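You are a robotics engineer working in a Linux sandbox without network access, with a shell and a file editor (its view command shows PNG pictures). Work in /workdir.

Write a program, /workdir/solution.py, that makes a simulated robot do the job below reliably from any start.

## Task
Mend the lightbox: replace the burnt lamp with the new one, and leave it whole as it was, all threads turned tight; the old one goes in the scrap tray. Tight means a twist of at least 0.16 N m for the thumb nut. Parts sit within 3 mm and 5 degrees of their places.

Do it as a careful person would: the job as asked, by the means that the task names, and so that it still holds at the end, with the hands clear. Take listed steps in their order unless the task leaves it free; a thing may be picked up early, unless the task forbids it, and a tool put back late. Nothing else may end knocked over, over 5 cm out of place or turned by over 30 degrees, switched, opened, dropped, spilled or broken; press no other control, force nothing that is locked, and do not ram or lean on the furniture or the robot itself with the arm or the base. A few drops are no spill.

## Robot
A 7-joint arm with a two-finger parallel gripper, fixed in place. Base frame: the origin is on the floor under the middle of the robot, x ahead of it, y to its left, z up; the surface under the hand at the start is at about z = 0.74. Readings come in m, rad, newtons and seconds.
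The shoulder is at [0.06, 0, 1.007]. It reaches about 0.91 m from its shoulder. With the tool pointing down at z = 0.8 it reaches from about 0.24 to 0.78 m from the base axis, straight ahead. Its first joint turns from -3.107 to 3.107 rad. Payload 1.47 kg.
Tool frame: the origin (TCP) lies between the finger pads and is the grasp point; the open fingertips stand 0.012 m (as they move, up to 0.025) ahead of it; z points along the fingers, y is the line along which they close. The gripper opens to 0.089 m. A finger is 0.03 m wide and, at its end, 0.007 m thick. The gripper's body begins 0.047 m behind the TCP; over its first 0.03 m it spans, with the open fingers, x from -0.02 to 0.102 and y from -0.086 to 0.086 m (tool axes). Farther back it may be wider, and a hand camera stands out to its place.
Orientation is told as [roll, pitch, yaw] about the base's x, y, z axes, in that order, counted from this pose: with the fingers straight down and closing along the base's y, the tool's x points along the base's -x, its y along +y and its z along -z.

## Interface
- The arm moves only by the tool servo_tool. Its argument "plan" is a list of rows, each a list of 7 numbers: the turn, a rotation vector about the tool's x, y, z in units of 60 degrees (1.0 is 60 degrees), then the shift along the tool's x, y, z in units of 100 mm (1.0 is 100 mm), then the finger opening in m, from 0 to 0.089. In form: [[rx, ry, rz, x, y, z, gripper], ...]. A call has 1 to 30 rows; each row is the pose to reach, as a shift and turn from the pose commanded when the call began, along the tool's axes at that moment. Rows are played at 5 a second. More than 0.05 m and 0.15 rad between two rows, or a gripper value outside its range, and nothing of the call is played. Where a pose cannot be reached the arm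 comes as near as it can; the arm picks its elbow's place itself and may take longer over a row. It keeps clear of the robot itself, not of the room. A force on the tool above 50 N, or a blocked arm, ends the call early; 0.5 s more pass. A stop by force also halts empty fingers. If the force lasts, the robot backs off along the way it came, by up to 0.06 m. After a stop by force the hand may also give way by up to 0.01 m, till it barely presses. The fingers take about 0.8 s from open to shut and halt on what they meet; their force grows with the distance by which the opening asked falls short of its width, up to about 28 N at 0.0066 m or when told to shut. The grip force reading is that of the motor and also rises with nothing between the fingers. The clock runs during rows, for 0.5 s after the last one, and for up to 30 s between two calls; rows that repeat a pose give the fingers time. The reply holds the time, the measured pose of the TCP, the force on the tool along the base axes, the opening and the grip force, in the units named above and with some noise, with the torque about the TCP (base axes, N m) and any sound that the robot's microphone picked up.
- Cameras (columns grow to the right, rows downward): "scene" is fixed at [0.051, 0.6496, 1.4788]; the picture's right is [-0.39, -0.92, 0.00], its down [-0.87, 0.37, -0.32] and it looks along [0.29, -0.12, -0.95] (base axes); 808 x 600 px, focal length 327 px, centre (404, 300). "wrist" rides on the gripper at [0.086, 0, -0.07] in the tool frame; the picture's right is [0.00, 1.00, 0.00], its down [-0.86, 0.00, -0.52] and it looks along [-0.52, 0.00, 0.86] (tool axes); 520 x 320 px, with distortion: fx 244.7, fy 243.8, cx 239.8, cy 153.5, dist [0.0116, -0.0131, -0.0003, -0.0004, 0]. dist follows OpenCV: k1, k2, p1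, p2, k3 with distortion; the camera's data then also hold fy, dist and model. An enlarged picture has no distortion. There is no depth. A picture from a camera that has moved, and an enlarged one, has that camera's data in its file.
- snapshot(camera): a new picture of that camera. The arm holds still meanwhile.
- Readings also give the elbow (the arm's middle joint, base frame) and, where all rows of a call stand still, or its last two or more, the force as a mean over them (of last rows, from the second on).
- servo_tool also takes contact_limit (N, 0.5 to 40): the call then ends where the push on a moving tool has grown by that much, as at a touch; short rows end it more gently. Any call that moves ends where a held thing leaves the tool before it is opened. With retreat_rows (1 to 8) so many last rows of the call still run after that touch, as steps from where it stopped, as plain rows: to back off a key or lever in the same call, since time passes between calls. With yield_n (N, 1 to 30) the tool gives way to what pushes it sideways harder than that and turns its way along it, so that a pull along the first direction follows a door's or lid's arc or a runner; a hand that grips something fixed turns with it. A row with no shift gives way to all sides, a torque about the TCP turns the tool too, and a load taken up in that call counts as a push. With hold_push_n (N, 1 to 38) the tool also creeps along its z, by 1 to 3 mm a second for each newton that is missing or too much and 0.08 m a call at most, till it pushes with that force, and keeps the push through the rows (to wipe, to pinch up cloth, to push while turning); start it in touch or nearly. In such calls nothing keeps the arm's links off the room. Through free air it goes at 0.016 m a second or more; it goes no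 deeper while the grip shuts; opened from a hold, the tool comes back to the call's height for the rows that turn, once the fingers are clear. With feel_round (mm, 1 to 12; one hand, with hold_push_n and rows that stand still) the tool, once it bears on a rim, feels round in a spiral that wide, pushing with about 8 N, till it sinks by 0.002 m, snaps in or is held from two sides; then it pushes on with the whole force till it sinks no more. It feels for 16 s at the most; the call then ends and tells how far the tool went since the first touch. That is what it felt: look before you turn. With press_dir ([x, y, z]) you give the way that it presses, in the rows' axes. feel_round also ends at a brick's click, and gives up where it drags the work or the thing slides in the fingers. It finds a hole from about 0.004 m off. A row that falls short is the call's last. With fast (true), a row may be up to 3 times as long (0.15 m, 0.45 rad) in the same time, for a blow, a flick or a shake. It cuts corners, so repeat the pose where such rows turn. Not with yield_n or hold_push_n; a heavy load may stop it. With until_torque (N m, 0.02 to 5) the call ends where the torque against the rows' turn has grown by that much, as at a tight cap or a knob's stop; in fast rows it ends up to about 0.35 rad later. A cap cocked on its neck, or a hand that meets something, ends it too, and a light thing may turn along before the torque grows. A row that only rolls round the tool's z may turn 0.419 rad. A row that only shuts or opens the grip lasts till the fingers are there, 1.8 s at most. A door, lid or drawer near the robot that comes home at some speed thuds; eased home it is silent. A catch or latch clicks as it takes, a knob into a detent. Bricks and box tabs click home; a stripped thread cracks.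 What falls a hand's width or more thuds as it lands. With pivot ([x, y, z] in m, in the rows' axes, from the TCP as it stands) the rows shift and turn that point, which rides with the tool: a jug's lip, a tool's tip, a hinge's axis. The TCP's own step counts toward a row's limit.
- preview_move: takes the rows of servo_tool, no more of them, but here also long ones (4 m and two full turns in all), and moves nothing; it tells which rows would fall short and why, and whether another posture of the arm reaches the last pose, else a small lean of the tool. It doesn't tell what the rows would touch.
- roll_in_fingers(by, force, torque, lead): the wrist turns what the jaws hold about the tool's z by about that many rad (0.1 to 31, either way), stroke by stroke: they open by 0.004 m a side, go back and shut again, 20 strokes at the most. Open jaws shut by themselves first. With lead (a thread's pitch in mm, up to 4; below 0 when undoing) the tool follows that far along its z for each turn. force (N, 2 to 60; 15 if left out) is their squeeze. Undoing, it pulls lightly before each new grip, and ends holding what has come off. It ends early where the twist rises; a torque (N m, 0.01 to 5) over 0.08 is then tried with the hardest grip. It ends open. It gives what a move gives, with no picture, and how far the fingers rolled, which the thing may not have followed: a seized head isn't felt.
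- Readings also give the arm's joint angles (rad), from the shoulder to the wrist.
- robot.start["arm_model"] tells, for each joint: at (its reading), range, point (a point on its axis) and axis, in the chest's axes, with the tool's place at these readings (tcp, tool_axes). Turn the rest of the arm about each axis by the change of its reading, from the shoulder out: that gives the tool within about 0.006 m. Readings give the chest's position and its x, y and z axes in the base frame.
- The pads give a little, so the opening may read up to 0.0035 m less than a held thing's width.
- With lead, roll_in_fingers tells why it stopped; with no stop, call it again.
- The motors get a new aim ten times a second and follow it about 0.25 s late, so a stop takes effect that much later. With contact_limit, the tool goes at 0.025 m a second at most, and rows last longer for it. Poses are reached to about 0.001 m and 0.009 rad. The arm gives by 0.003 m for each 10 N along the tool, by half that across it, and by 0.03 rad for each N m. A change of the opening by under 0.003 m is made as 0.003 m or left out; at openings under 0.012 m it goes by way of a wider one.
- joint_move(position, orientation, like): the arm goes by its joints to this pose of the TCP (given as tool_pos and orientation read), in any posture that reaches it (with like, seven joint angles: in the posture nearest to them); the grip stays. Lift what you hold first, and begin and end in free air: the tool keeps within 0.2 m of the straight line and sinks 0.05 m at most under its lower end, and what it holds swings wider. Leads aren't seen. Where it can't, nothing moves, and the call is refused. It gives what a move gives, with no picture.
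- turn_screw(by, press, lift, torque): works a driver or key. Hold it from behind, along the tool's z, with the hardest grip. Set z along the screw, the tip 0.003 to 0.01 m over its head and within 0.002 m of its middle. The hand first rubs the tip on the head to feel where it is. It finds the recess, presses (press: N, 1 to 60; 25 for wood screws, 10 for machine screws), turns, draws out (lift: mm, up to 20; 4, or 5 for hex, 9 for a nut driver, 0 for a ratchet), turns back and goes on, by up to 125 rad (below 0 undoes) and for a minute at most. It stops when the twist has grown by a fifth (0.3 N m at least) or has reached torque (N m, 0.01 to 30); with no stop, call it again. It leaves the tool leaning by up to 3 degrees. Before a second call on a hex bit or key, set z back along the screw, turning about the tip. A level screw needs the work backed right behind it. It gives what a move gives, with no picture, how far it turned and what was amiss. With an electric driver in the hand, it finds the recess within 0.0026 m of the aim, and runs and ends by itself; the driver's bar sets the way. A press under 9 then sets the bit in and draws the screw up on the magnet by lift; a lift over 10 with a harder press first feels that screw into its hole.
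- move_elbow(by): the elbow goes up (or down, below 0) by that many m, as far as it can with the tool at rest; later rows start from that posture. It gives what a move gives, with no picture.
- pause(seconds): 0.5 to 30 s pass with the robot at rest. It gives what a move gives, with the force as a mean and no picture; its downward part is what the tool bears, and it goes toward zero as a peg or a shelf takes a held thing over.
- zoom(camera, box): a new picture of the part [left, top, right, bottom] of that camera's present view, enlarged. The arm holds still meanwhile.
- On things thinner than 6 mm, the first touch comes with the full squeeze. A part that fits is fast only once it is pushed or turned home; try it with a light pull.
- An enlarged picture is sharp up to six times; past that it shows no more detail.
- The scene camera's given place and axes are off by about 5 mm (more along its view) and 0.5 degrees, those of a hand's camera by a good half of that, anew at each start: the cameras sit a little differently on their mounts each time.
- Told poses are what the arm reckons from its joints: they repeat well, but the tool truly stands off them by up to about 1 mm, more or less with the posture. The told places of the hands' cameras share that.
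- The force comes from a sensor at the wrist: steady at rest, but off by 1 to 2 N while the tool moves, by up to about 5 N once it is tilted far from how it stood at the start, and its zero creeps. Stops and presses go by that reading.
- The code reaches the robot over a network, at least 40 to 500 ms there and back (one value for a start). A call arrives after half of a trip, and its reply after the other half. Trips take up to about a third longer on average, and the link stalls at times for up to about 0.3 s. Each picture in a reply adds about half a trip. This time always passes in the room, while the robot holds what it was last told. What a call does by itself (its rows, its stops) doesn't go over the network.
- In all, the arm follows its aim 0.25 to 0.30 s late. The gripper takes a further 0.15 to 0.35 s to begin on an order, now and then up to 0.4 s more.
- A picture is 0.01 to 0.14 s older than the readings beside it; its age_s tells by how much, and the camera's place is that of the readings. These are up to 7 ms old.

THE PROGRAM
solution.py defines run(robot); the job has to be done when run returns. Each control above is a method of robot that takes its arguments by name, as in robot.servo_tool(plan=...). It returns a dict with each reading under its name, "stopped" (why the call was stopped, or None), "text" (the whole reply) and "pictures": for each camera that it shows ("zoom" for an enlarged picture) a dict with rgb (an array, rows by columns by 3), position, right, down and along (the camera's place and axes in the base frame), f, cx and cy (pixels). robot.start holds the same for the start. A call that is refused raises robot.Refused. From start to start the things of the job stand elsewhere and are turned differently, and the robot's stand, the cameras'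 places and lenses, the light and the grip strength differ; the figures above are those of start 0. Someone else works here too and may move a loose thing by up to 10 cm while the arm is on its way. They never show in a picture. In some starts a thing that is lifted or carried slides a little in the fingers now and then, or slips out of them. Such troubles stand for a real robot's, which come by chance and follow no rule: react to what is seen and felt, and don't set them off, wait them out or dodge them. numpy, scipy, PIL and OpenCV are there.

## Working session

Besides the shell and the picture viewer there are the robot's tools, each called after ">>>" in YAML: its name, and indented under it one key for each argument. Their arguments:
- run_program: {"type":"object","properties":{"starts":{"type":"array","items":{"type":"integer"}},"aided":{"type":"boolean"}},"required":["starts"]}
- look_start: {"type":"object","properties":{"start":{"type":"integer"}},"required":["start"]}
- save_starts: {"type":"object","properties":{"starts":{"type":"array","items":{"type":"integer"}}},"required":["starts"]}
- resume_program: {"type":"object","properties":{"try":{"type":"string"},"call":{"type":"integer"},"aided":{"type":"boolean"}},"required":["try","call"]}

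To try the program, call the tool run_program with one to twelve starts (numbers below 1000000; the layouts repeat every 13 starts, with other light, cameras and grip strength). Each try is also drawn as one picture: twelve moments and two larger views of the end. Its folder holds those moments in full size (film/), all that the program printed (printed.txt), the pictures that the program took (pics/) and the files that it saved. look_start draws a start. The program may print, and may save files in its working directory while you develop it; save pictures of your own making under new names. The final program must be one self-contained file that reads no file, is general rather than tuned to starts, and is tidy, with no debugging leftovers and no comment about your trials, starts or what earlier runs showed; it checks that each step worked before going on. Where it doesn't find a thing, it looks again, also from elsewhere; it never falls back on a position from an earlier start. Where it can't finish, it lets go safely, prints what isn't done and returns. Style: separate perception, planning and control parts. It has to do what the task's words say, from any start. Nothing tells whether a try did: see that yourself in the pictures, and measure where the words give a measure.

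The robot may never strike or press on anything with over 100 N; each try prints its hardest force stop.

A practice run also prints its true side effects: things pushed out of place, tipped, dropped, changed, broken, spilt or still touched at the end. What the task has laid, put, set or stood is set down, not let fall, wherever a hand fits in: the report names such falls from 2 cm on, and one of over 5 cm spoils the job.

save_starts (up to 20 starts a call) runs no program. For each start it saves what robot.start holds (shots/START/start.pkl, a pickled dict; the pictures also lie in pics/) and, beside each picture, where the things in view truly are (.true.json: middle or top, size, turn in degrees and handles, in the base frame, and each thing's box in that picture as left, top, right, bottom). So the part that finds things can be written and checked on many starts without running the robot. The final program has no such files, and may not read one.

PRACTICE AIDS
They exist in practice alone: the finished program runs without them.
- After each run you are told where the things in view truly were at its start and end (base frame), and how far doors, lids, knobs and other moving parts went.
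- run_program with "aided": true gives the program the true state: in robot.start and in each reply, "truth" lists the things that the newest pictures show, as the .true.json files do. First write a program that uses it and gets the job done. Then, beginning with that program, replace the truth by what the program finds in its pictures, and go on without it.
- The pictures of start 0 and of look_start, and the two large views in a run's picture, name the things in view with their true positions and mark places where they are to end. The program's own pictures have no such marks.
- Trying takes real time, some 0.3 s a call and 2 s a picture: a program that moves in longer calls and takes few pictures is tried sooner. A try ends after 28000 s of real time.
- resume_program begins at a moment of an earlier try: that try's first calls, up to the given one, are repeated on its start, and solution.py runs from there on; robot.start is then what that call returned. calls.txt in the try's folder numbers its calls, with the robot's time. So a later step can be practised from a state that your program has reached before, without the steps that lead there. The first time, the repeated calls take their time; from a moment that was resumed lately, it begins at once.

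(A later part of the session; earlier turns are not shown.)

```bash
cd /workdir; wc -l src/*.py dev/dbg.py; cat src/a_basics.py src/b_models.py
```

```text
   86 src/a_basics.py
  205 src/b_models.py
  399 src/c_perception.py
  295 src/d_planning.py
  169 src/e_control.py
  561 src/f_job.py
   69 dev/dbg.py
 1784 total
"""Mend the lightbox: open it, swap the burnt lamp for the new one, close it and tighten it.

The file has five parts: the models of the things, perception (pictures to poses), planning
(grasps, paths and free places), control (the arm and its touch) and the job that joins them.
Poses are 4x4 matrices in the base frame; lengths are in metres and angles in radians.
"""
import copy
import itertools

import cv2
import numpy as np
from scipy.spatial.transform import Rotation

inverse = np.linalg.inv
norm = np.linalg.norm
UP = np.array([0.0, 0.0, 1.0])


def pose(position=(0, 0, 0), turn=(0, 0, 0)):
    """The pose with this position and rotation vector."""
    result = np.eye(4)
    result[:3, :3] = Rotation.from_rotvec(np.array(turn, float)).as_matrix()
    result[:3, 3] = position
    return result


def flat(x=0.0, y=0.0, z=0.0, yaw=0.0):
    """The pose of a thing that lies level."""
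    c, s = np.cos(yaw), np.sin(yaw)
    return np.array([[c, -s, 0, x], [s, c, 0, y], [0, 0, 1, z], [0, 0, 0, 1]], float)


def tool_pose(reading):
    """The tool's pose in one of the robot's readings."""
    result = pose(reading['tool_pos'])
    result[:3, :3] = Rotation.from_euler('xyz', reading['orientation']).as_matrix() @ np.diag([-1, 1, -1])
    return result


def raised(place, height):
    return flat(z=height) @ place


def at_height(place, z):
    return raised(place, z - place[2, 3])


def levelled(place, z):
    return flat(place[0, 3], place[1, 3], z, yaw_of(place))


def mean_pose(places):
    places = np.array(places)
    return pose(places[:, :3, 3].mean(0), Rotation.from_matrix(places[:, :3, :3]).mean().as_rotvec())


def carried(place, points):
    """Points given in the frame of `place`, expressed in the frame that `place` is given in."""
    return np.asarray(points) @ place[:3, :3].T + place[:3, 3]


def turn_of(place):
    return Rotation.from_matrix(place[:3, :3]).as_rotvec()


def yaw_of(place):
    return np.arctan2(place[1, 0], place[0, 0])


def tilt_of(place):
    return np.arccos(min(1.0, abs(place[2, 2])))


def apart(first, second):
    """The horizontal distance between two poses."""
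    return norm(first[:2, 3] - second[:2, 3])


def wrap(angle):
    return (angle + np.pi) % (2 * np.pi) - np.pi


def ramp(value, start, end):
    return np.clip((value - start) / (end - start), 0.0, 1.0)


# ---------------------------------------------------------------------------------------------
# Models: the shapes of the parts and of the hand
# ---------------------------------------------------------------------------------------------

class Shape:
    """What can be seen of a thing, in a frame whose origin is the middle of its underside.

    edges:  rows of point (3), direction (3), the radius of the rod whose side the edge is (signed,
            else 0) and 1 where the edge shows from straight above.
    blocks: the low and high corners of the solid boxes that hide edges.
    paint:  pairs of a colour's name and the points that have this colour.
    """

    def __init__(self, edges=(), blocks=(), paint=()):
        self.edges = np.reshape(edges, (-1, 8)).astype(float)
        self.blocks = np.reshape(blocks, (-1, 2, 3)).astype(float)
        self.paint = list(paint)

    def __add__(self, other):
        return Shape(np.vstack([self.edges, other.edges]), np.vstack([self.blocks, other.blocks]),
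                     self.paint + other.paint)

    def at(self, x=0.0, z=0.0):
        shift = np.array([x, 0.0, z])
        return Shape(self.edges + np.r_[shift, np.zeros(5)], self.blocks + shift,
                     [(colour, points + shift) for colour, points in self.paint])

    def hidden(self, points, eye):
        """Which of the points a block hides from the eye."""
        if not len(self.blocks):
            return np.zeros(len(points), bool)
        ray = (eye - points)[:, None] + 1e-9
        low = (self.blocks[:, 0] + 2e-4 - points[:, None]) / ray
        high = (self.blocks[:, 1] - 2e-4 - points[:, None]) / ray
        enters, leaves = np.minimum(low, high).max(2), np.maximum(low, high).min(2)
        return ((enters < leaves) & (leaves > 0) & (enters < 1)).any(1)


def edge(start, end, upper=True, radius=0.0):
    start, end = np.array(start, float), np.array(end, float)
    length = norm(end - start)
    count = int(np.clip(length / 0.003, 3, 24))
    return Shape([[*(start + (end - start) * part), *((end - start) / length), radius, upper]
                  for part in (np.arange(count) + 1) / (count + 1)])


def outline(x, y, z, upper=True):
    corners = [(x, y, z), (-x, y, z), (-x, -y, z), (x, -y, z)]
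    return sum((edge(corners[i - 1], corners[i], upper) for i in range(4)), Shape())


def ring(radius, z, count):
    turns = np.linspace(0, 2 * np.pi, count, endpoint=False)
    return Shape([[radius * c, radius * s, z, -s, c, 0, 0, 1]
                  for c, s in zip(np.cos(turns), np.sin(turns))])


def rod(radius, low, high):
    return sum((edge((0, 0, low), (0, 0, high), False, side) for side in (radius, -radius)), Shape())


def block(x, y, low, high):
    return Shape(blocks=[[(-x, -y, low), (x, y, high)]])


def bar(x, y, low, high):
    return block(x, y, low, high) + outline(x, y, high) + outline(x, y, low, False)


def walls(x, y, inner_x, inner_y, low, high):
    """A bar with a rectangular opening through it."""
    blocks = [[(-x, -y, low), (-inner_x, y, high)], [(inner_x, -y, low), (x, y, high)],
              [(-x, -y, low), (x, -inner_y, high)], [(-x, inner_y, low), (x, y, high)]]
    return (Shape(blocks=blocks) + outline(x, y, high) + outline(x, y, low, False)
            + outline(inner_x, inner_y, high))


def pair(shape, x):
    return shape.at(x) + shape.at(-x)


def lattice(x, y, z, along, across):
    return np.array(list(itertools.product(np.linspace(-x, x, along), np.linspace(-y, y, across), [z])))


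def painted(colour, *points):
    return Shape(paint=[(colour, np.vstack(points))])


STUD_X, STUD_TOP, PIN_TOP = 0.106, 0.056, 0.015
LAMP_SEAT, FACE_SEAT, FRAME_SEAT, NUT_SEAT = 0.004, 0.016, 0.034, 0.044
THREAD_LENGTH, THREAD_PITCH = 0.006, 0.001
TRAY_FLOOR = 0.004

STUD = rod(0.003, FACE_SEAT, STUD_TOP - 0.002) + block(0.002, 0.002, FACE_SEAT, STUD_TOP)
HOUSING = (bar(0.142, 0.032, 0, LAMP_SEAT) + walls(0.120, 0.024, 0.090, 0.021, LAMP_SEAT, FACE_SEAT)
           + outline(0.090, 0.021, LAMP_SEAT, False) + pair(ring(0.0024, LAMP_SEAT, 6), 0.132) + pair(STUD, STUD_X))
NEW_LAMP = bar(0.075, 0.009, 0, 0.020) + painted('white', lattice(0.068, 0.006, 0.020, 10, 2))
BURNT_LAMP = bar(0.075, 0.009, 0, 0.020) + painted('brown', lattice(0.070, 0.007, 0.020, 10, 2))
FACE = (bar(0.120, 0.026, 0, 0.018) + outline(0.0897, 0.0217, 0.018) + pair(ring(0.0032, 0.018, 8), STUD_X)
        + painted('red', lattice(0.082, 0.0175, 0.018, 12, 2), lattice(0.078, 0, 0.018, 2, 1))
        + painted('white', lattice(0.106, 0.016, 0.018, 2, 2)))
FRAME = (walls(0.122, 0.0278, 0.0882, 0.020, 0, 0.010) + pair(ring(0.0032, 0.010, 8), STUD_X)
         + painted('dark', lattice(0.106, 0.018, 0.010, 2, 2), lattice(0.080, 0.024, 0.010, 6, 2)))
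NUT = (ring(0.0121, 0.014, 24) + ring(0.0037, 0.014, 12) + rod(0.013, 0.004, 0.013)
       + block(0.012, 0.005, 0.002, 0.013) + block(0.005, 0.012, 0.002, 0.013) + block(0.009, 0.009, 0.002, 0.013))
TRAY = (Shape(blocks=walls(0.100, 0.045, 0.096, 0.041, 0, 0.025).blocks) + outline(0.100, 0.045, 0.025)
        + painted('blue', lattice(0.090, 0.035, 0.025, 8, 4))
        + painted('other than blue', lattice(0.135, 0.025, 0.025, 2, 3), lattice(0.070, 0.075, 0.025, 4, 2)))

WIDE_OPEN = 0.089
FINGERS_DOWN = np.diag([1.0, -1.0, -1.0, 1.0])


def tip_depth(gap):
    """How far the fingertips stand ahead of the tool's origin at this opening."""
    return np.interp(gap, [0.026, 0.040, 0.056, 0.070, WIDE_OPEN], [0.0245, 0.0235, 0.0215, 0.0185, 0.012])


def finger_blocks(gap):
    y, z = gap / 2, tip_depth(gap)
    one = np.array([[(-0.015, y, z - 0.055), (0.015, y + 0.007, z)],
                    [(-0.015, y, z - 0.055), (0.015, y + 0.011, z - 0.018)],
                    [(-0.016, y + 0.004, z - 0.070), (0.016, y + 0.022, z - 0.042)]])
    return np.vstack([one, np.sort(one * [1, -1, 1], axis=1)])


def finger_points(gap):
    return np.array([point for low, high in finger_blocks(gap) for point in
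                     itertools.product(np.linspace(low[0], high[0], 5), (low[1], high[1]), [high[2]])])


HAND_BODY = np.vstack([lattice(0.061, 0.086, -0.047, 6, 9) + [0.041, 0, 0]]
                      + [lattice(0.050, 0.050, z, 3, 3) for z in (-0.09, -0.13, -0.17, -0.21)])


class Thing:
    """A thing of the job and where it is.

    size:  its length, width and height.
    grip:  how high above its underside the fingertips are when they hold it.
    shift: how far off its middle it is held, so that the hand's camera sees one end.
    seat:  its place in the housing's frame.
    entry: how far it slides down its studs or pins.
    """

    def __init__(self, name, shape, size, grip=0.0, shift=0.0, seat=None, entry=0.0):
        self.name, self.shape, self.size = name, shape, np.array(size)
        self.grip, self.shift, self.seat, self.entry = grip, shift, seat, entry
        self.round = size[0] == size[1]
        self.place = None
        self.seated = False

    def footprint(self, margin=0.0, z=0.0):
        x, y = self.size[:2] / 2 + margin
        return lattice(x, y, z, 2 + int(x / 0.015), 2 + int(y / 0.015))

    def distance(self, points):
        """How far the points are from its footprint, seen from above."""
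        local = carried(inverse(self.place), points)[..., :2]
        return norm(np.maximum(abs(local) - self.size[:2] / 2, 0), axis=-1)


class World:
    """What is known about the things, the table and the hand's load."""

    def __init__(self):
        lamp = dict(size=(0.150, 0.018, 0.020), grip=0.009, shift=0.008, seat=flat(z=LAMP_SEAT),
                    entry=PIN_TOP - LAMP_SEAT)
        self.burnt = Thing('burnt lamp', BURNT_LAMP, **lamp)
        self.lamp = Thing('new lamp', NEW_LAMP, **lamp)
        self.face = Thing('sign face', FACE, (0.240, 0.052, 0.018), 0.004, 0.014, flat(z=FACE_SEAT),
                          STUD_TOP - FACE_SEAT)
        self.frame = Thing('face frame', FRAME, (0.244, 0.056, 0.010), 0.002, 0.014, flat(z=FRAME_SEAT),
                           STUD_TOP - FRAME_SEAT)
        self.nuts = [Thing('thumb nut', NUT, (0.026, 0.026, 0.014), 0.003, 0.0, flat(x, z=NUT_SEAT),
                           STUD_TOP - NUT_SEAT) for x in (STUD_X, -STUD_X)]
        self.parts = [self.burnt, self.lamp, self.face, self.frame, *self.nuts]
        self.tray = Thing('scrap tray', TRAY, (0.200, 0.090, 0.025))
        self.box = Thing('lightbox', HOUSING, (0.284, 0.064, 0.058))
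        self.table = None
        self.level = 0.74
        self.held = None
        self.grasp = None
        for part in self.parts:
            self.set_seated(part, part is not self.lamp)

    def set_seated(self, part, seated):
        part.seated = seated
        self.box.shape = sum((each.shape.at(each.seat[0, 3], each.seat[2, 3])
                              for each in self.parts if each.seated), HOUSING)

    def set_place(self, thing, place):
        thing.place = place
        if thing is self.box:
            for part in self.parts:
                if part.seated:
                    part.place = place @ part.seat

    def lying(self, but=None):
        """The things that are neither on the lightbox nor in the hand, as far as their places are known."""
        return [thing for thing in (self.box, self.tray, *self.parts)
                if thing.place is not None and not thing.seated and thing not in (self.held, but)]
```

```bash
cd /workdir; cat src/c_perception.py
```

```text
# ---------------------------------------------------------------------------------------------
# Perception: from pictures to poses
# ---------------------------------------------------------------------------------------------

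class View:
    """One picture and its camera."""

    def __init__(self, picture, correction, grey=None):
        self.rgb = np.float32(picture['rgb'][..., :3])
        self.told = pose(picture['position'])
        axes = np.column_stack([picture['right'], picture['down'], picture['along']])
        self.told[:3, :3] = Rotation.from_matrix(axes).as_matrix()
        self.camera = self.told @ correction
        self.focal = np.array([picture['f'], picture.get('fy', picture['f'])])
        self.centre = np.array([picture['cx'], picture['cy']])
        self.lens = picture.get('dist', np.zeros(5))
        self.grey = self.usual_grey() if grey is None else grey
        self.open = np.zeros(self.rgb.shape[:2], np.uint8)
        self.open[3:-3, 3:-3] = 1

    def usual_grey(self):
        pixels = self.rgb[::4, ::4].reshape(-1, 3)
        plain = (pixels.max(1) < 1.25 * pixels.min(1)) & (abs(pixels.mean(1) - 120) < 55)
        return np.median(pixels[plain], 0) if plain.sum() > 50 else np.full(3, 120.0)

    def project(self, points, camera=None):
        local = carried(inverse(self.camera if camera is None else camera), points)
        depth = np.maximum(local[..., 2], 1e-3)
        x, y = np.clip(local[..., 0] / depth, -9, 9), np.clip(local[..., 1] / depth, -9, 9)
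        k1, k2, p1, p2, k3 = self.lens
        r2 = np.minimum(x * x + y * y, 2.5)
        gain = 1 + r2 * (k1 + r2 * (k2 + r2 * k3))
        bent = np.stack([x * gain + 2 * p1 * x * y + p2 * (r2 + 2 * x * x),
                         y * gain + 2 * p2 * x * y + p1 * (r2 + 2 * y * y)], -1)
        return bent * self.focal + self.centre

    def cover(self, place, blocks, margin=2):
        """Leaves out the part of the picture that these blocks take up, and `margin` pixels round it."""
        for low, high in blocks:
            corners = carried(place, list(itertools.product(*zip(low, high))))
            hull = cv2.convexHull(np.int32(np.round(self.project(corners))))
            cv2.fillConvexPoly(self.open, hull, 0)
            cv2.polylines(self.open, [hull], True, 0, 2 * margin + 1)

    def read(self, pixels):
        """The colours at a two-dimensional array of pixel places."""
        return cv2.remap(self.rgb, np.float32(pixels), None, cv2.INTER_LINEAR, borderMode=cv2.BORDER_REPLICATE)

    def shows(self, pixels):
        rows, columns = self.open.shape
        u = np.clip(np.round(pixels[..., 0]), 0, columns - 1).astype(int)
        v = np.clip(np.round(pixels[..., 1]), 0, rows - 1).astype(int)
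        return self.open[v, u] > 0

    def likeness(self, rgb, colour):
        """How well these pixel values match the named colour, from 0 to 1, the table being grey."""
        red, green, blue = np.moveaxis(np.log((rgb + 4) / (self.grey + 4)), -1, 0)
        light = (red + green + blue) / 3
        tint = np.maximum(abs(red - blue), 1.5 * abs(red - green))
        if colour == 'red':
            return ramp(red - green, 0.4, 0.7)
        if colour == 'blue':
            return ramp(blue - red, 0.3, 0.6)
        if colour == 'other than blue':
            return ramp(blue - red, 0.6, 0.3)
        if colour == 'brown':
            return ramp(red - blue, 0.2, 0.45) * ramp(red - green, 0.8, 0.6)
        if colour == 'white':
            return ramp(light, 0.1, 0.35) * ramp(tint, 0.45, 0.3)
        if colour == 'paper':
            return ramp(light, 0.22, 0.38) * ramp(tint, 0.2, 0.12)
        if colour == 'dark':
            return ramp(light, -0.1, -0.45) * ramp(tint, 0.5, 0.3)
        return ramp(tint, 0.2, 0.1) * ramp(light, -0.9, -0.65) * ramp(light, 0.42, 0.3)


def square(place, reach, cell):
    """A grid of points in the pose's x-y plane; the first index runs along x, the second along y."""
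    steps = np.arange(-round(reach / cell), round(reach / cell) + 1) * cell
    x, y = np.meshgrid(steps, steps, indexing='ij')
    return carried(place, np.stack([x, y, np.zeros_like(x)], -1))


DIRECTIONS = 8


def top_view(views, points, colours):
    """Maps over a level grid, at half its fineness: edges by direction, and the given colours."""
    size = points[::2, ::2].shape[:2]
    maps = {key: np.full(size, 0.25 * 0.01, np.float32) for key in [*range(DIRECTIONS), *colours]}
    count = np.full(size, 0.01, np.float32)
    for view in views:
        pixels = view.project(points)
        seen = np.float32(view.shows(pixels[::2, ::2]))
        if not seen.any():
            continue
        rgb = cv2.GaussianBlur(view.read(pixels), (0, 0), 0.7)
        gx, gy = np.gradient(rgb, axis=(0, 1))
        scale = 3 * (rgb.mean(2) + 30) ** 2
        xx, xy, yy = [cv2.blur((a * b).sum(2) / scale, (3, 3)) for a, b in ((gx, gx), (gx, gy), (gy, gy))]
        for k in range(DIRECTIONS):
            c, s = np.cos(k * np.pi / DIRECTIONS), np.sin(k * np.pi / DIRECTIONS)
            along = np.maximum(c * c * xx + 2 * c * s * xy + s * s * yy, 0)
            sharp = np.maximum(np.sqrt(np.maximum(xx + yy - along, 0)) - np.sqrt(along), 0)[::2, ::2]
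            maps[k] += seen * sharp ** 2 / (sharp ** 2 + 0.018 ** 2)
        for colour in colours:
            maps[colour] += seen * view.likeness(rgb[::2, ::2], colour)
        count += seen
    return {key: total / count for key, total in maps.items()}


def candidates(views, shape, around, reach, cell, turns, count):
    """The best matches of the shape among the poses shifted and turned in the plane of `around`."""
    edges = shape.edges[(shape.edges[:, 7] > 0) & ~shape.hidden(shape.edges[:, :3], 10 * UP)]
    edges = edges[::1 + len(edges) // 200]
    lengthwise = abs(edges[:, 3]) > 0.99
    paint = [(colour, spots[~shape.hidden(spots, 10 * UP)]) for colour, spots in shape.paint]
    paint = [(colour, spots) for colour, spots in paint if len(spots)]
    points = np.vstack([edges[:, :3]] + [spots for _, spots in paint])
    colours = [colour for colour, spots in paint for _ in spots]
    share = min(0.5, 1.5 * lengthwise.mean())
    weights = np.concatenate([np.where(lengthwise, share / lengthwise.sum(), (1 - share) / (~lengthwise).sum())]
                             + [np.full(len(spots), 0.7 / len(spots) / len(paint)) for _, spots in paint])
    heights = np.round(points[:, 2], 4)
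    inner, border = round(reach / cell), int(norm(points[:, :2], axis=1).max() / cell) + 2
    maps = {z: top_view(views, square(around @ flat(z=z), (inner + border) * cell, cell / 2), set(colours))
            for z in set(heights)}
    side = 2 * inner + 1
    best, best_turn = np.zeros((side, side), np.float32), np.zeros((side, side))
    for turn in turns:
        starts = border + np.round(carried(flat(yaw=turn), points)[:, :2] / cell).astype(int)
        bins = np.round((np.arctan2(edges[:, 4], edges[:, 3]) + turn) * DIRECTIONS / np.pi).astype(int)
        score = np.zeros_like(best)
        for (i, j), z, key, weight in zip(starts, heights, [*(bins % DIRECTIONS), *colours], weights):
            score += float(weight) * maps[z][key][i:i + side, j:j + side]
        best_turn[score > best] = turn
        best = np.maximum(best, score)
    found = []
    while len(found) < count and best.any():
        i, j = np.unravel_index(best.argmax(), best.shape)
        found.append(around @ flat((i - inner) * cell, (j - inner) * cell, 0, best_turn[i, j]))
        cv2.circle(best, (int(j), int(i)), 3, 0, -1)
    return found


def match_edges(view, shape, place, reach):
    """Pairs the shape's visible edge points with picture edges up to `reach` pixels beside them.

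    Gives the points, the edges' normals in the picture, the pixels found, their strengths and
    which of the edges run lengthwise.
    """
    eye = carried(inverse(place), view.camera[:3, 3])
    points, along, radius = shape.edges[:, :3], shape.edges[:, 3:6], shape.edges[:, 6:7]
    aside = np.cross(along, points - eye)
    points = points + radius * aside / (norm(aside, axis=1, keepdims=True) + 1e-9)
    pixels = view.project(carried(place, points))
    along = view.project(carried(place, points + 1e-3 * along)) - pixels
    along /= norm(along, axis=1, keepdims=True) + 1e-9
    keep = view.shows(pixels) & ~shape.hidden(points, eye)
    points, pixels, along = points[keep], pixels[keep], along[keep]
    normals, lengthwise = along[:, ::-1] * [1, -1], abs(shape.edges[keep, 3]) > 0.99
    if not keep.any():
        return points, normals, pixels, np.zeros(0), lengthwise
    steps = np.arange(-reach - 1, reach + 1.1, 0.5)
    line = pixels[:, None] + steps[:, None] * normals[:, None]
    profile = sum(view.read(line + shift * along[:, None]) for shift in (-1, 0, 1)) / 3
    slope = norm(profile[:, 2:] - profile[:, :-2], axis=2)
    before, here, after = slope[:, :-2], slope[:, 1:-1], slope[:, 2:]
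    strength = here / (profile[:, 2:-2].mean(2) + 30) * (here >= before) * (here > after)
    strength = strength ** 2 / (strength ** 2 + 0.06 ** 2)
    row, peak = np.arange(len(points)), (strength * np.exp(-(steps[2:-2] / reach) ** 2)).argmax(1)
    bend = np.minimum(before - 2 * here + after, -1e-6)[row, peak]
    offset = steps[2:-2][peak] + 0.25 * np.clip((before - after)[row, peak] / bend, -1, 1)
    return points, normals, pixels + offset[:, None] * normals, strength[row, peak], lengthwise


def fit(views, shape, arrange, spreads, reaches=(5, 4, 3, 2, 2, 1.5, 1.5)):
    """The parameters, each about its spread from zero, that lay the shape's edges on the views' edges.

    arrange(parameters, number of the view) gives the poses of the shape and of that view's camera.
    """
    spreads = np.array(spreads, float)
    values = np.zeros(len(spreads))
    for reach in reaches:
        stiffness, pull = np.eye(len(values)), -values
        for number, view in enumerate(views):
            place, view.camera = arrange(values * spreads, number)
            points, normals, pixels, strength, _ = match_edges(view, shape, place, reach)

            def misses(trial):
                moved, camera = arrange(trial * spreads, number)
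                return ((view.project(carried(moved, points), camera) - pixels) * normals).sum(1)

            miss = misses(values)
            slopes = np.column_stack([(misses(values + 0.01 * step) - miss) / 0.01
                                      for step in np.eye(len(values))])
            weights = strength / (1 + (miss / (0.4 * reach)) ** 2) ** 2
            stiffness += slopes.T @ (weights[:, None] * slopes)
            pull -= slopes.T @ (weights * miss)
        values = values + np.linalg.solve(stiffness, pull)
    return values * spreads


def refine(views, shape, place, spreads, **options):
    """The pose near `place` that fits best; spreads are for its x, y, z and its turns about them."""
    cameras = [view.camera for view in views]
    change = fit(views, shape, lambda v, n: (place @ pose(v[:3], v[3:]), cameras[n]), spreads, **options)
    return place @ pose(change[:3], change[3:])


def agreement(views, shape, place):
    """How well the views bear this pose out, from 0 to 1: by the edges, ends included, and the colours."""
    sides, ends, tints = [], [], []
    for view in views:
        points, _, pixels, strength, lengthwise = match_edges(view, shape, place, 1.5)
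        support = strength * ramp(norm(pixels - view.project(carried(place, points)), axis=1), 1.4, 0.7)
        sides.extend(support[lengthwise])
        ends.extend(support[~lengthwise])
        eye = carried(inverse(place), view.camera[:3, 3])
        for colour, spots in shape.paint:
            pixels = view.project(carried(place, spots))
            pixels = pixels[view.shows(pixels) & ~shape.hidden(spots, eye)]
            if len(pixels):
                tints.extend(view.likeness(view.read(pixels[None])[0], colour))
    if len(ends) < 4 or len(sides) + len(ends) < 25:
        return 0.0
    edges = (np.mean(sides + ends) + np.mean(ends)) / 2
    return edges * ramp(np.mean(tints or [1]), 0.1, 0.4)


ON_TABLE = (0.004, 0.004, 0.0005, 0.002, 0.002, 0.04)
UNSURE_HEIGHT = (0.004, 0.004, 0.004, 0.005, 0.005, 0.04)
ASKEW = (0.004, 0.004, 0.004, 0.05, 0.05, 0.04)
HELD_FAST = (0.0007, 0.0007, 0.0005, 0.002, 0.0005, 0.005)
SLID_IN_HAND = (0.0007, 0.0007, 0.002, 0.002, 0.015, 0.005)
NEAR_SEAT = (0.002, 0.002, 0.003, 0.02, 0.02, 0.01)
GOOD_MATCH, FAIR_MATCH = 0.7, 0.5


def best_match(views, shape, guesses, spreads, **options):
    """The agreement and pose of the best fit that starts from one of the guesses."""
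    places = [refine(views, shape, guess, spreads, **options) for guess in guesses]
    return max(((agreement(views, shape, place), place) for place in places), key=lambda match: match[0])


def find_near(view, thing, reach, heights=(0.0,), spreads=ON_TABLE):
    """The agreement and pose of a thing that lies within `reach` of where it was."""
    step = 0.003 / thing.size[0] * 2
    span = np.pi / 2 if reach > 0.03 else 0.1
    turns = [0.0] if thing.round else np.arange(-span, span, step)
    cell = 0.0012 if thing.round else 0.002
    guesses = [guess for height in heights for guess in
               candidates([view], thing.shape, raised(thing.place, height), reach, cell, turns, 4 if reach > 0.03 else 2)]
    return best_match([view], thing.shape, guesses, spreads)


def find_far(views, thing, around, reach):
    """The agreement and rough pose of a thing anywhere in distant views, each fitted on its own."""
    turns = [0.0] if thing.round else np.arange(0, np.pi, 0.06)
    x, y = thing.size[:2] / 2 + 0.025
    shape = thing.shape + painted('table', lattice(x, 0, 0, 2, 1), lattice(x - 0.025, y, 0, 5, 2))
    guesses = candidates(views, shape, around, reach, 0.002 if thing.round else 0.004, turns, 4)
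    return max((best_match([view], thing.shape, guesses, UNSURE_HEIGHT) for view in views),
               key=lambda match: match[0])


def find_astray(views, thing, reach):
    """The agreement and pose of a part within `reach` that may lie askew or on top of something."""
    turns = [0.0] if thing.round else np.arange(-np.pi / 2, np.pi / 2, 0.006 / thing.size[0])
    matches = [best_match(views, thing.shape, [guess], UNSURE_HEIGHT) for height in np.arange(0, 0.06, 0.007)
               for guess in candidates(views, thing.shape, raised(thing.place, height), reach, 0.002, turns, 2)]
    matches.sort(key=lambda match: -match[0])
    if thing.round or matches[0][0] > GOOD_MATCH + 0.1:
        return matches[0]
    guesses = [place @ pose(turn=(0, pitch, 0)) for _, place in matches[:4] for pitch in (0, 0.1, -0.1, 0.2, -0.2)]
    return best_match(views, thing.shape, guesses, ASKEW, reaches=(8, 6, 5, 4, 3, 2, 2, 1.5))


def find_in_hand(view, part, expected):
    """The agreement and pose of a held part: as expected, unless it has clearly slid down in the fingers."""
    fast = best_match([view], part.shape, [expected], HELD_FAST)
    if fast[0] > GOOD_MATCH + 0.15:
        return fast
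    pinch = carried(view.tool, [0, 0, tip_depth(part.size[1]) - 0.005])
    overhang = np.cross(UP, expected[:3, 3] - pinch)
    guesses = [pose(pinch - drop * UP, sag * overhang) @ pose(-pinch) @ expected
               for drop in (0.0, 0.0025, 0.005, 0.008) for sag in ((0,) if part.round else (0, 2, 4))]
    slid = best_match([view], part.shape, guesses, SLID_IN_HAND)
    return slid if slid[0] > max(FAIR_MATCH + 0.1, fast[0] + 0.08) else fast


def calibrate(views, sightings, shape, level):
    """The hand camera's true pose in its told frame, and the place of the thing that all views show.

    The sightings are the thing's poses as each view gives them alone. None where they disagree.
    """
    rows = np.vstack([np.c_[-view.told[:3, :3], np.eye(3)[:, :2]] for view in views])
    seen = np.concatenate([place[:3, 3] - level * UP for place in sightings])
    solution = np.linalg.lstsq(rows, seen, rcond=None)[0]
    if abs(rows @ solution - seen).max() > 0.004:
        return None
    mount, place = pose(solution[:3]), flat(*solution[3:], level, yaw_of(sightings[0]))

    def arrange(v, number):
        return place @ flat(v[6], v[7], 0, v[8]), views[number].told @ mount @ pose(v[:3], v[3:6])

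    found = fit(views, shape, arrange, [0.002] * 3 + [0.005] * 3 + [0.002, 0.002, 0.01], (4, 3, 3, 2, 2, 1.5, 1.5))
    return mount @ pose(found[:3], found[3:6]), arrange(found, 0)[0]


def grey_round(view, place):
    """The table's colour in a view, taken round a thing that lies on it; None if that is out of sight."""
    turns = np.linspace(0, 2 * np.pi, 200)
    pixels = view.project(carried(place, np.c_[0.17 * np.cos(turns), 0.075 * np.sin(turns), 0 * turns]))
    pixels = pixels[view.shows(pixels)]
    return np.median(view.read(pixels[None])[0], 0) if len(pixels) > 100 else None


def disc(radius):
    return cv2.getStructuringElement(cv2.MORPH_ELLIPSE, (2 * radius + 1,) * 2)


class Table:
    """Maps of the table: the distance to anything but bare top, and to the tall standing cards."""
    CELL, REACH = 0.005, 1.2

    def __init__(self, views, level, things):
        self.points = square(flat(z=level), self.REACH, self.CELL)
        bare_votes, votes = np.zeros((2, *self.points.shape[:2]))
        tall = np.zeros(votes.shape, np.uint8)
        for view in map(copy.deepcopy, views):
            for thing in things:
                x, y, z = thing.size / [2, 2, 1] + 0.008
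                view.cover(thing.place, [[(-x, -y, 0), (x, y, z)]])
            pixels = view.project(self.points)
            seen, rgb = view.shows(pixels), cv2.blur(view.read(pixels), (2, 2))
            bare_votes += seen & (view.likeness(rgb, 'table') > 0.3)
            votes += seen
            paper = cv2.morphologyEx(np.uint8(seen & (view.likeness(rgb, 'paper') > 0.5)), cv2.MORPH_OPEN, disc(1))
            for patch in cv2.findContours(paper, cv2.RETR_EXTERNAL, cv2.CHAIN_APPROX_SIMPLE)[0]:
                if cv2.contourArea(patch) * self.CELL ** 2 > 0.006:
                    cv2.fillConvexPoly(tall, cv2.convexHull(patch), 1)
        bare = (votes > 1) & (bare_votes > 0.7 * votes)
        for thing in things:
            bare |= (thing.distance(self.points) < 0.03) & (bare_votes >= 0.7 * votes)
        bare = cv2.morphologyEx(np.uint8(bare), cv2.MORPH_CLOSE, disc(5)) > 0
        self.bare = self.signed_distance(bare & (tall == 0))
        self.tall = self.signed_distance(tall == 0)

    def signed_distance(self, inside):
        inner, outer = (cv2.distanceTransform(np.uint8(mask), cv2.DIST_L2, 5) for mask in (inside, ~inside))
        return np.clip((inner - outer) * self.CELL, -1, 1)

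    def rule_out(self, thing):
        """Notes that the table is not free where this thing would lie."""
        self.bare = np.minimum(self.bare, thing.distance(self.points))

    def at(self, grid, points):
        cells = np.clip(np.round((points[..., :2] + self.REACH) / self.CELL).astype(int), 0, len(grid) - 1)
        return grid[cells[..., 0], cells[..., 1]]


class Eyes:
    """Takes pictures and knows the cameras."""

    def __init__(self, robot):
        self.robot = robot
        self.sample = robot.start['pictures']['wrist']
        self.correction = np.eye(4)
        self.mask_margin = 12
        self.grey = None
        self.mount = inverse(tool_pose(robot.start)) @ View(self.sample, self.correction).told
        self.mounts = [self.mount]

    def correct(self, correction):
        self.correction, self.mask_margin = correction, 2

    def scene(self):
        return View(self.robot.snapshot(camera='scene')['pictures']['scene'], np.eye(4))

    def hand(self, tool, gap):
        """A new view from the hand, with the fingers left out; its `tool` is where the hand was."""
        view = View(self.robot.snapshot(camera='wrist')['pictures']['wrist'], self.correction, self.grey)
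        self.mounts.append(inverse(tool) @ view.told)
        self.mount = mean_pose(self.mounts)
        view.tool = view.told @ inverse(self.mount)
        view.cover(view.tool, finger_blocks(gap), self.mask_margin)
        return view

    def field(self, gap, world):
        """A view in the tool's own frame that tells what the fingers and their load leave in sight."""
        view = View(self.sample, self.correction)
        view.camera = self.mount @ self.correction
        view.cover(np.eye(4), finger_blocks(gap), self.mask_margin)
        if world.held:
            view.cover(world.grasp, world.held.shape.blocks)
        return view
```

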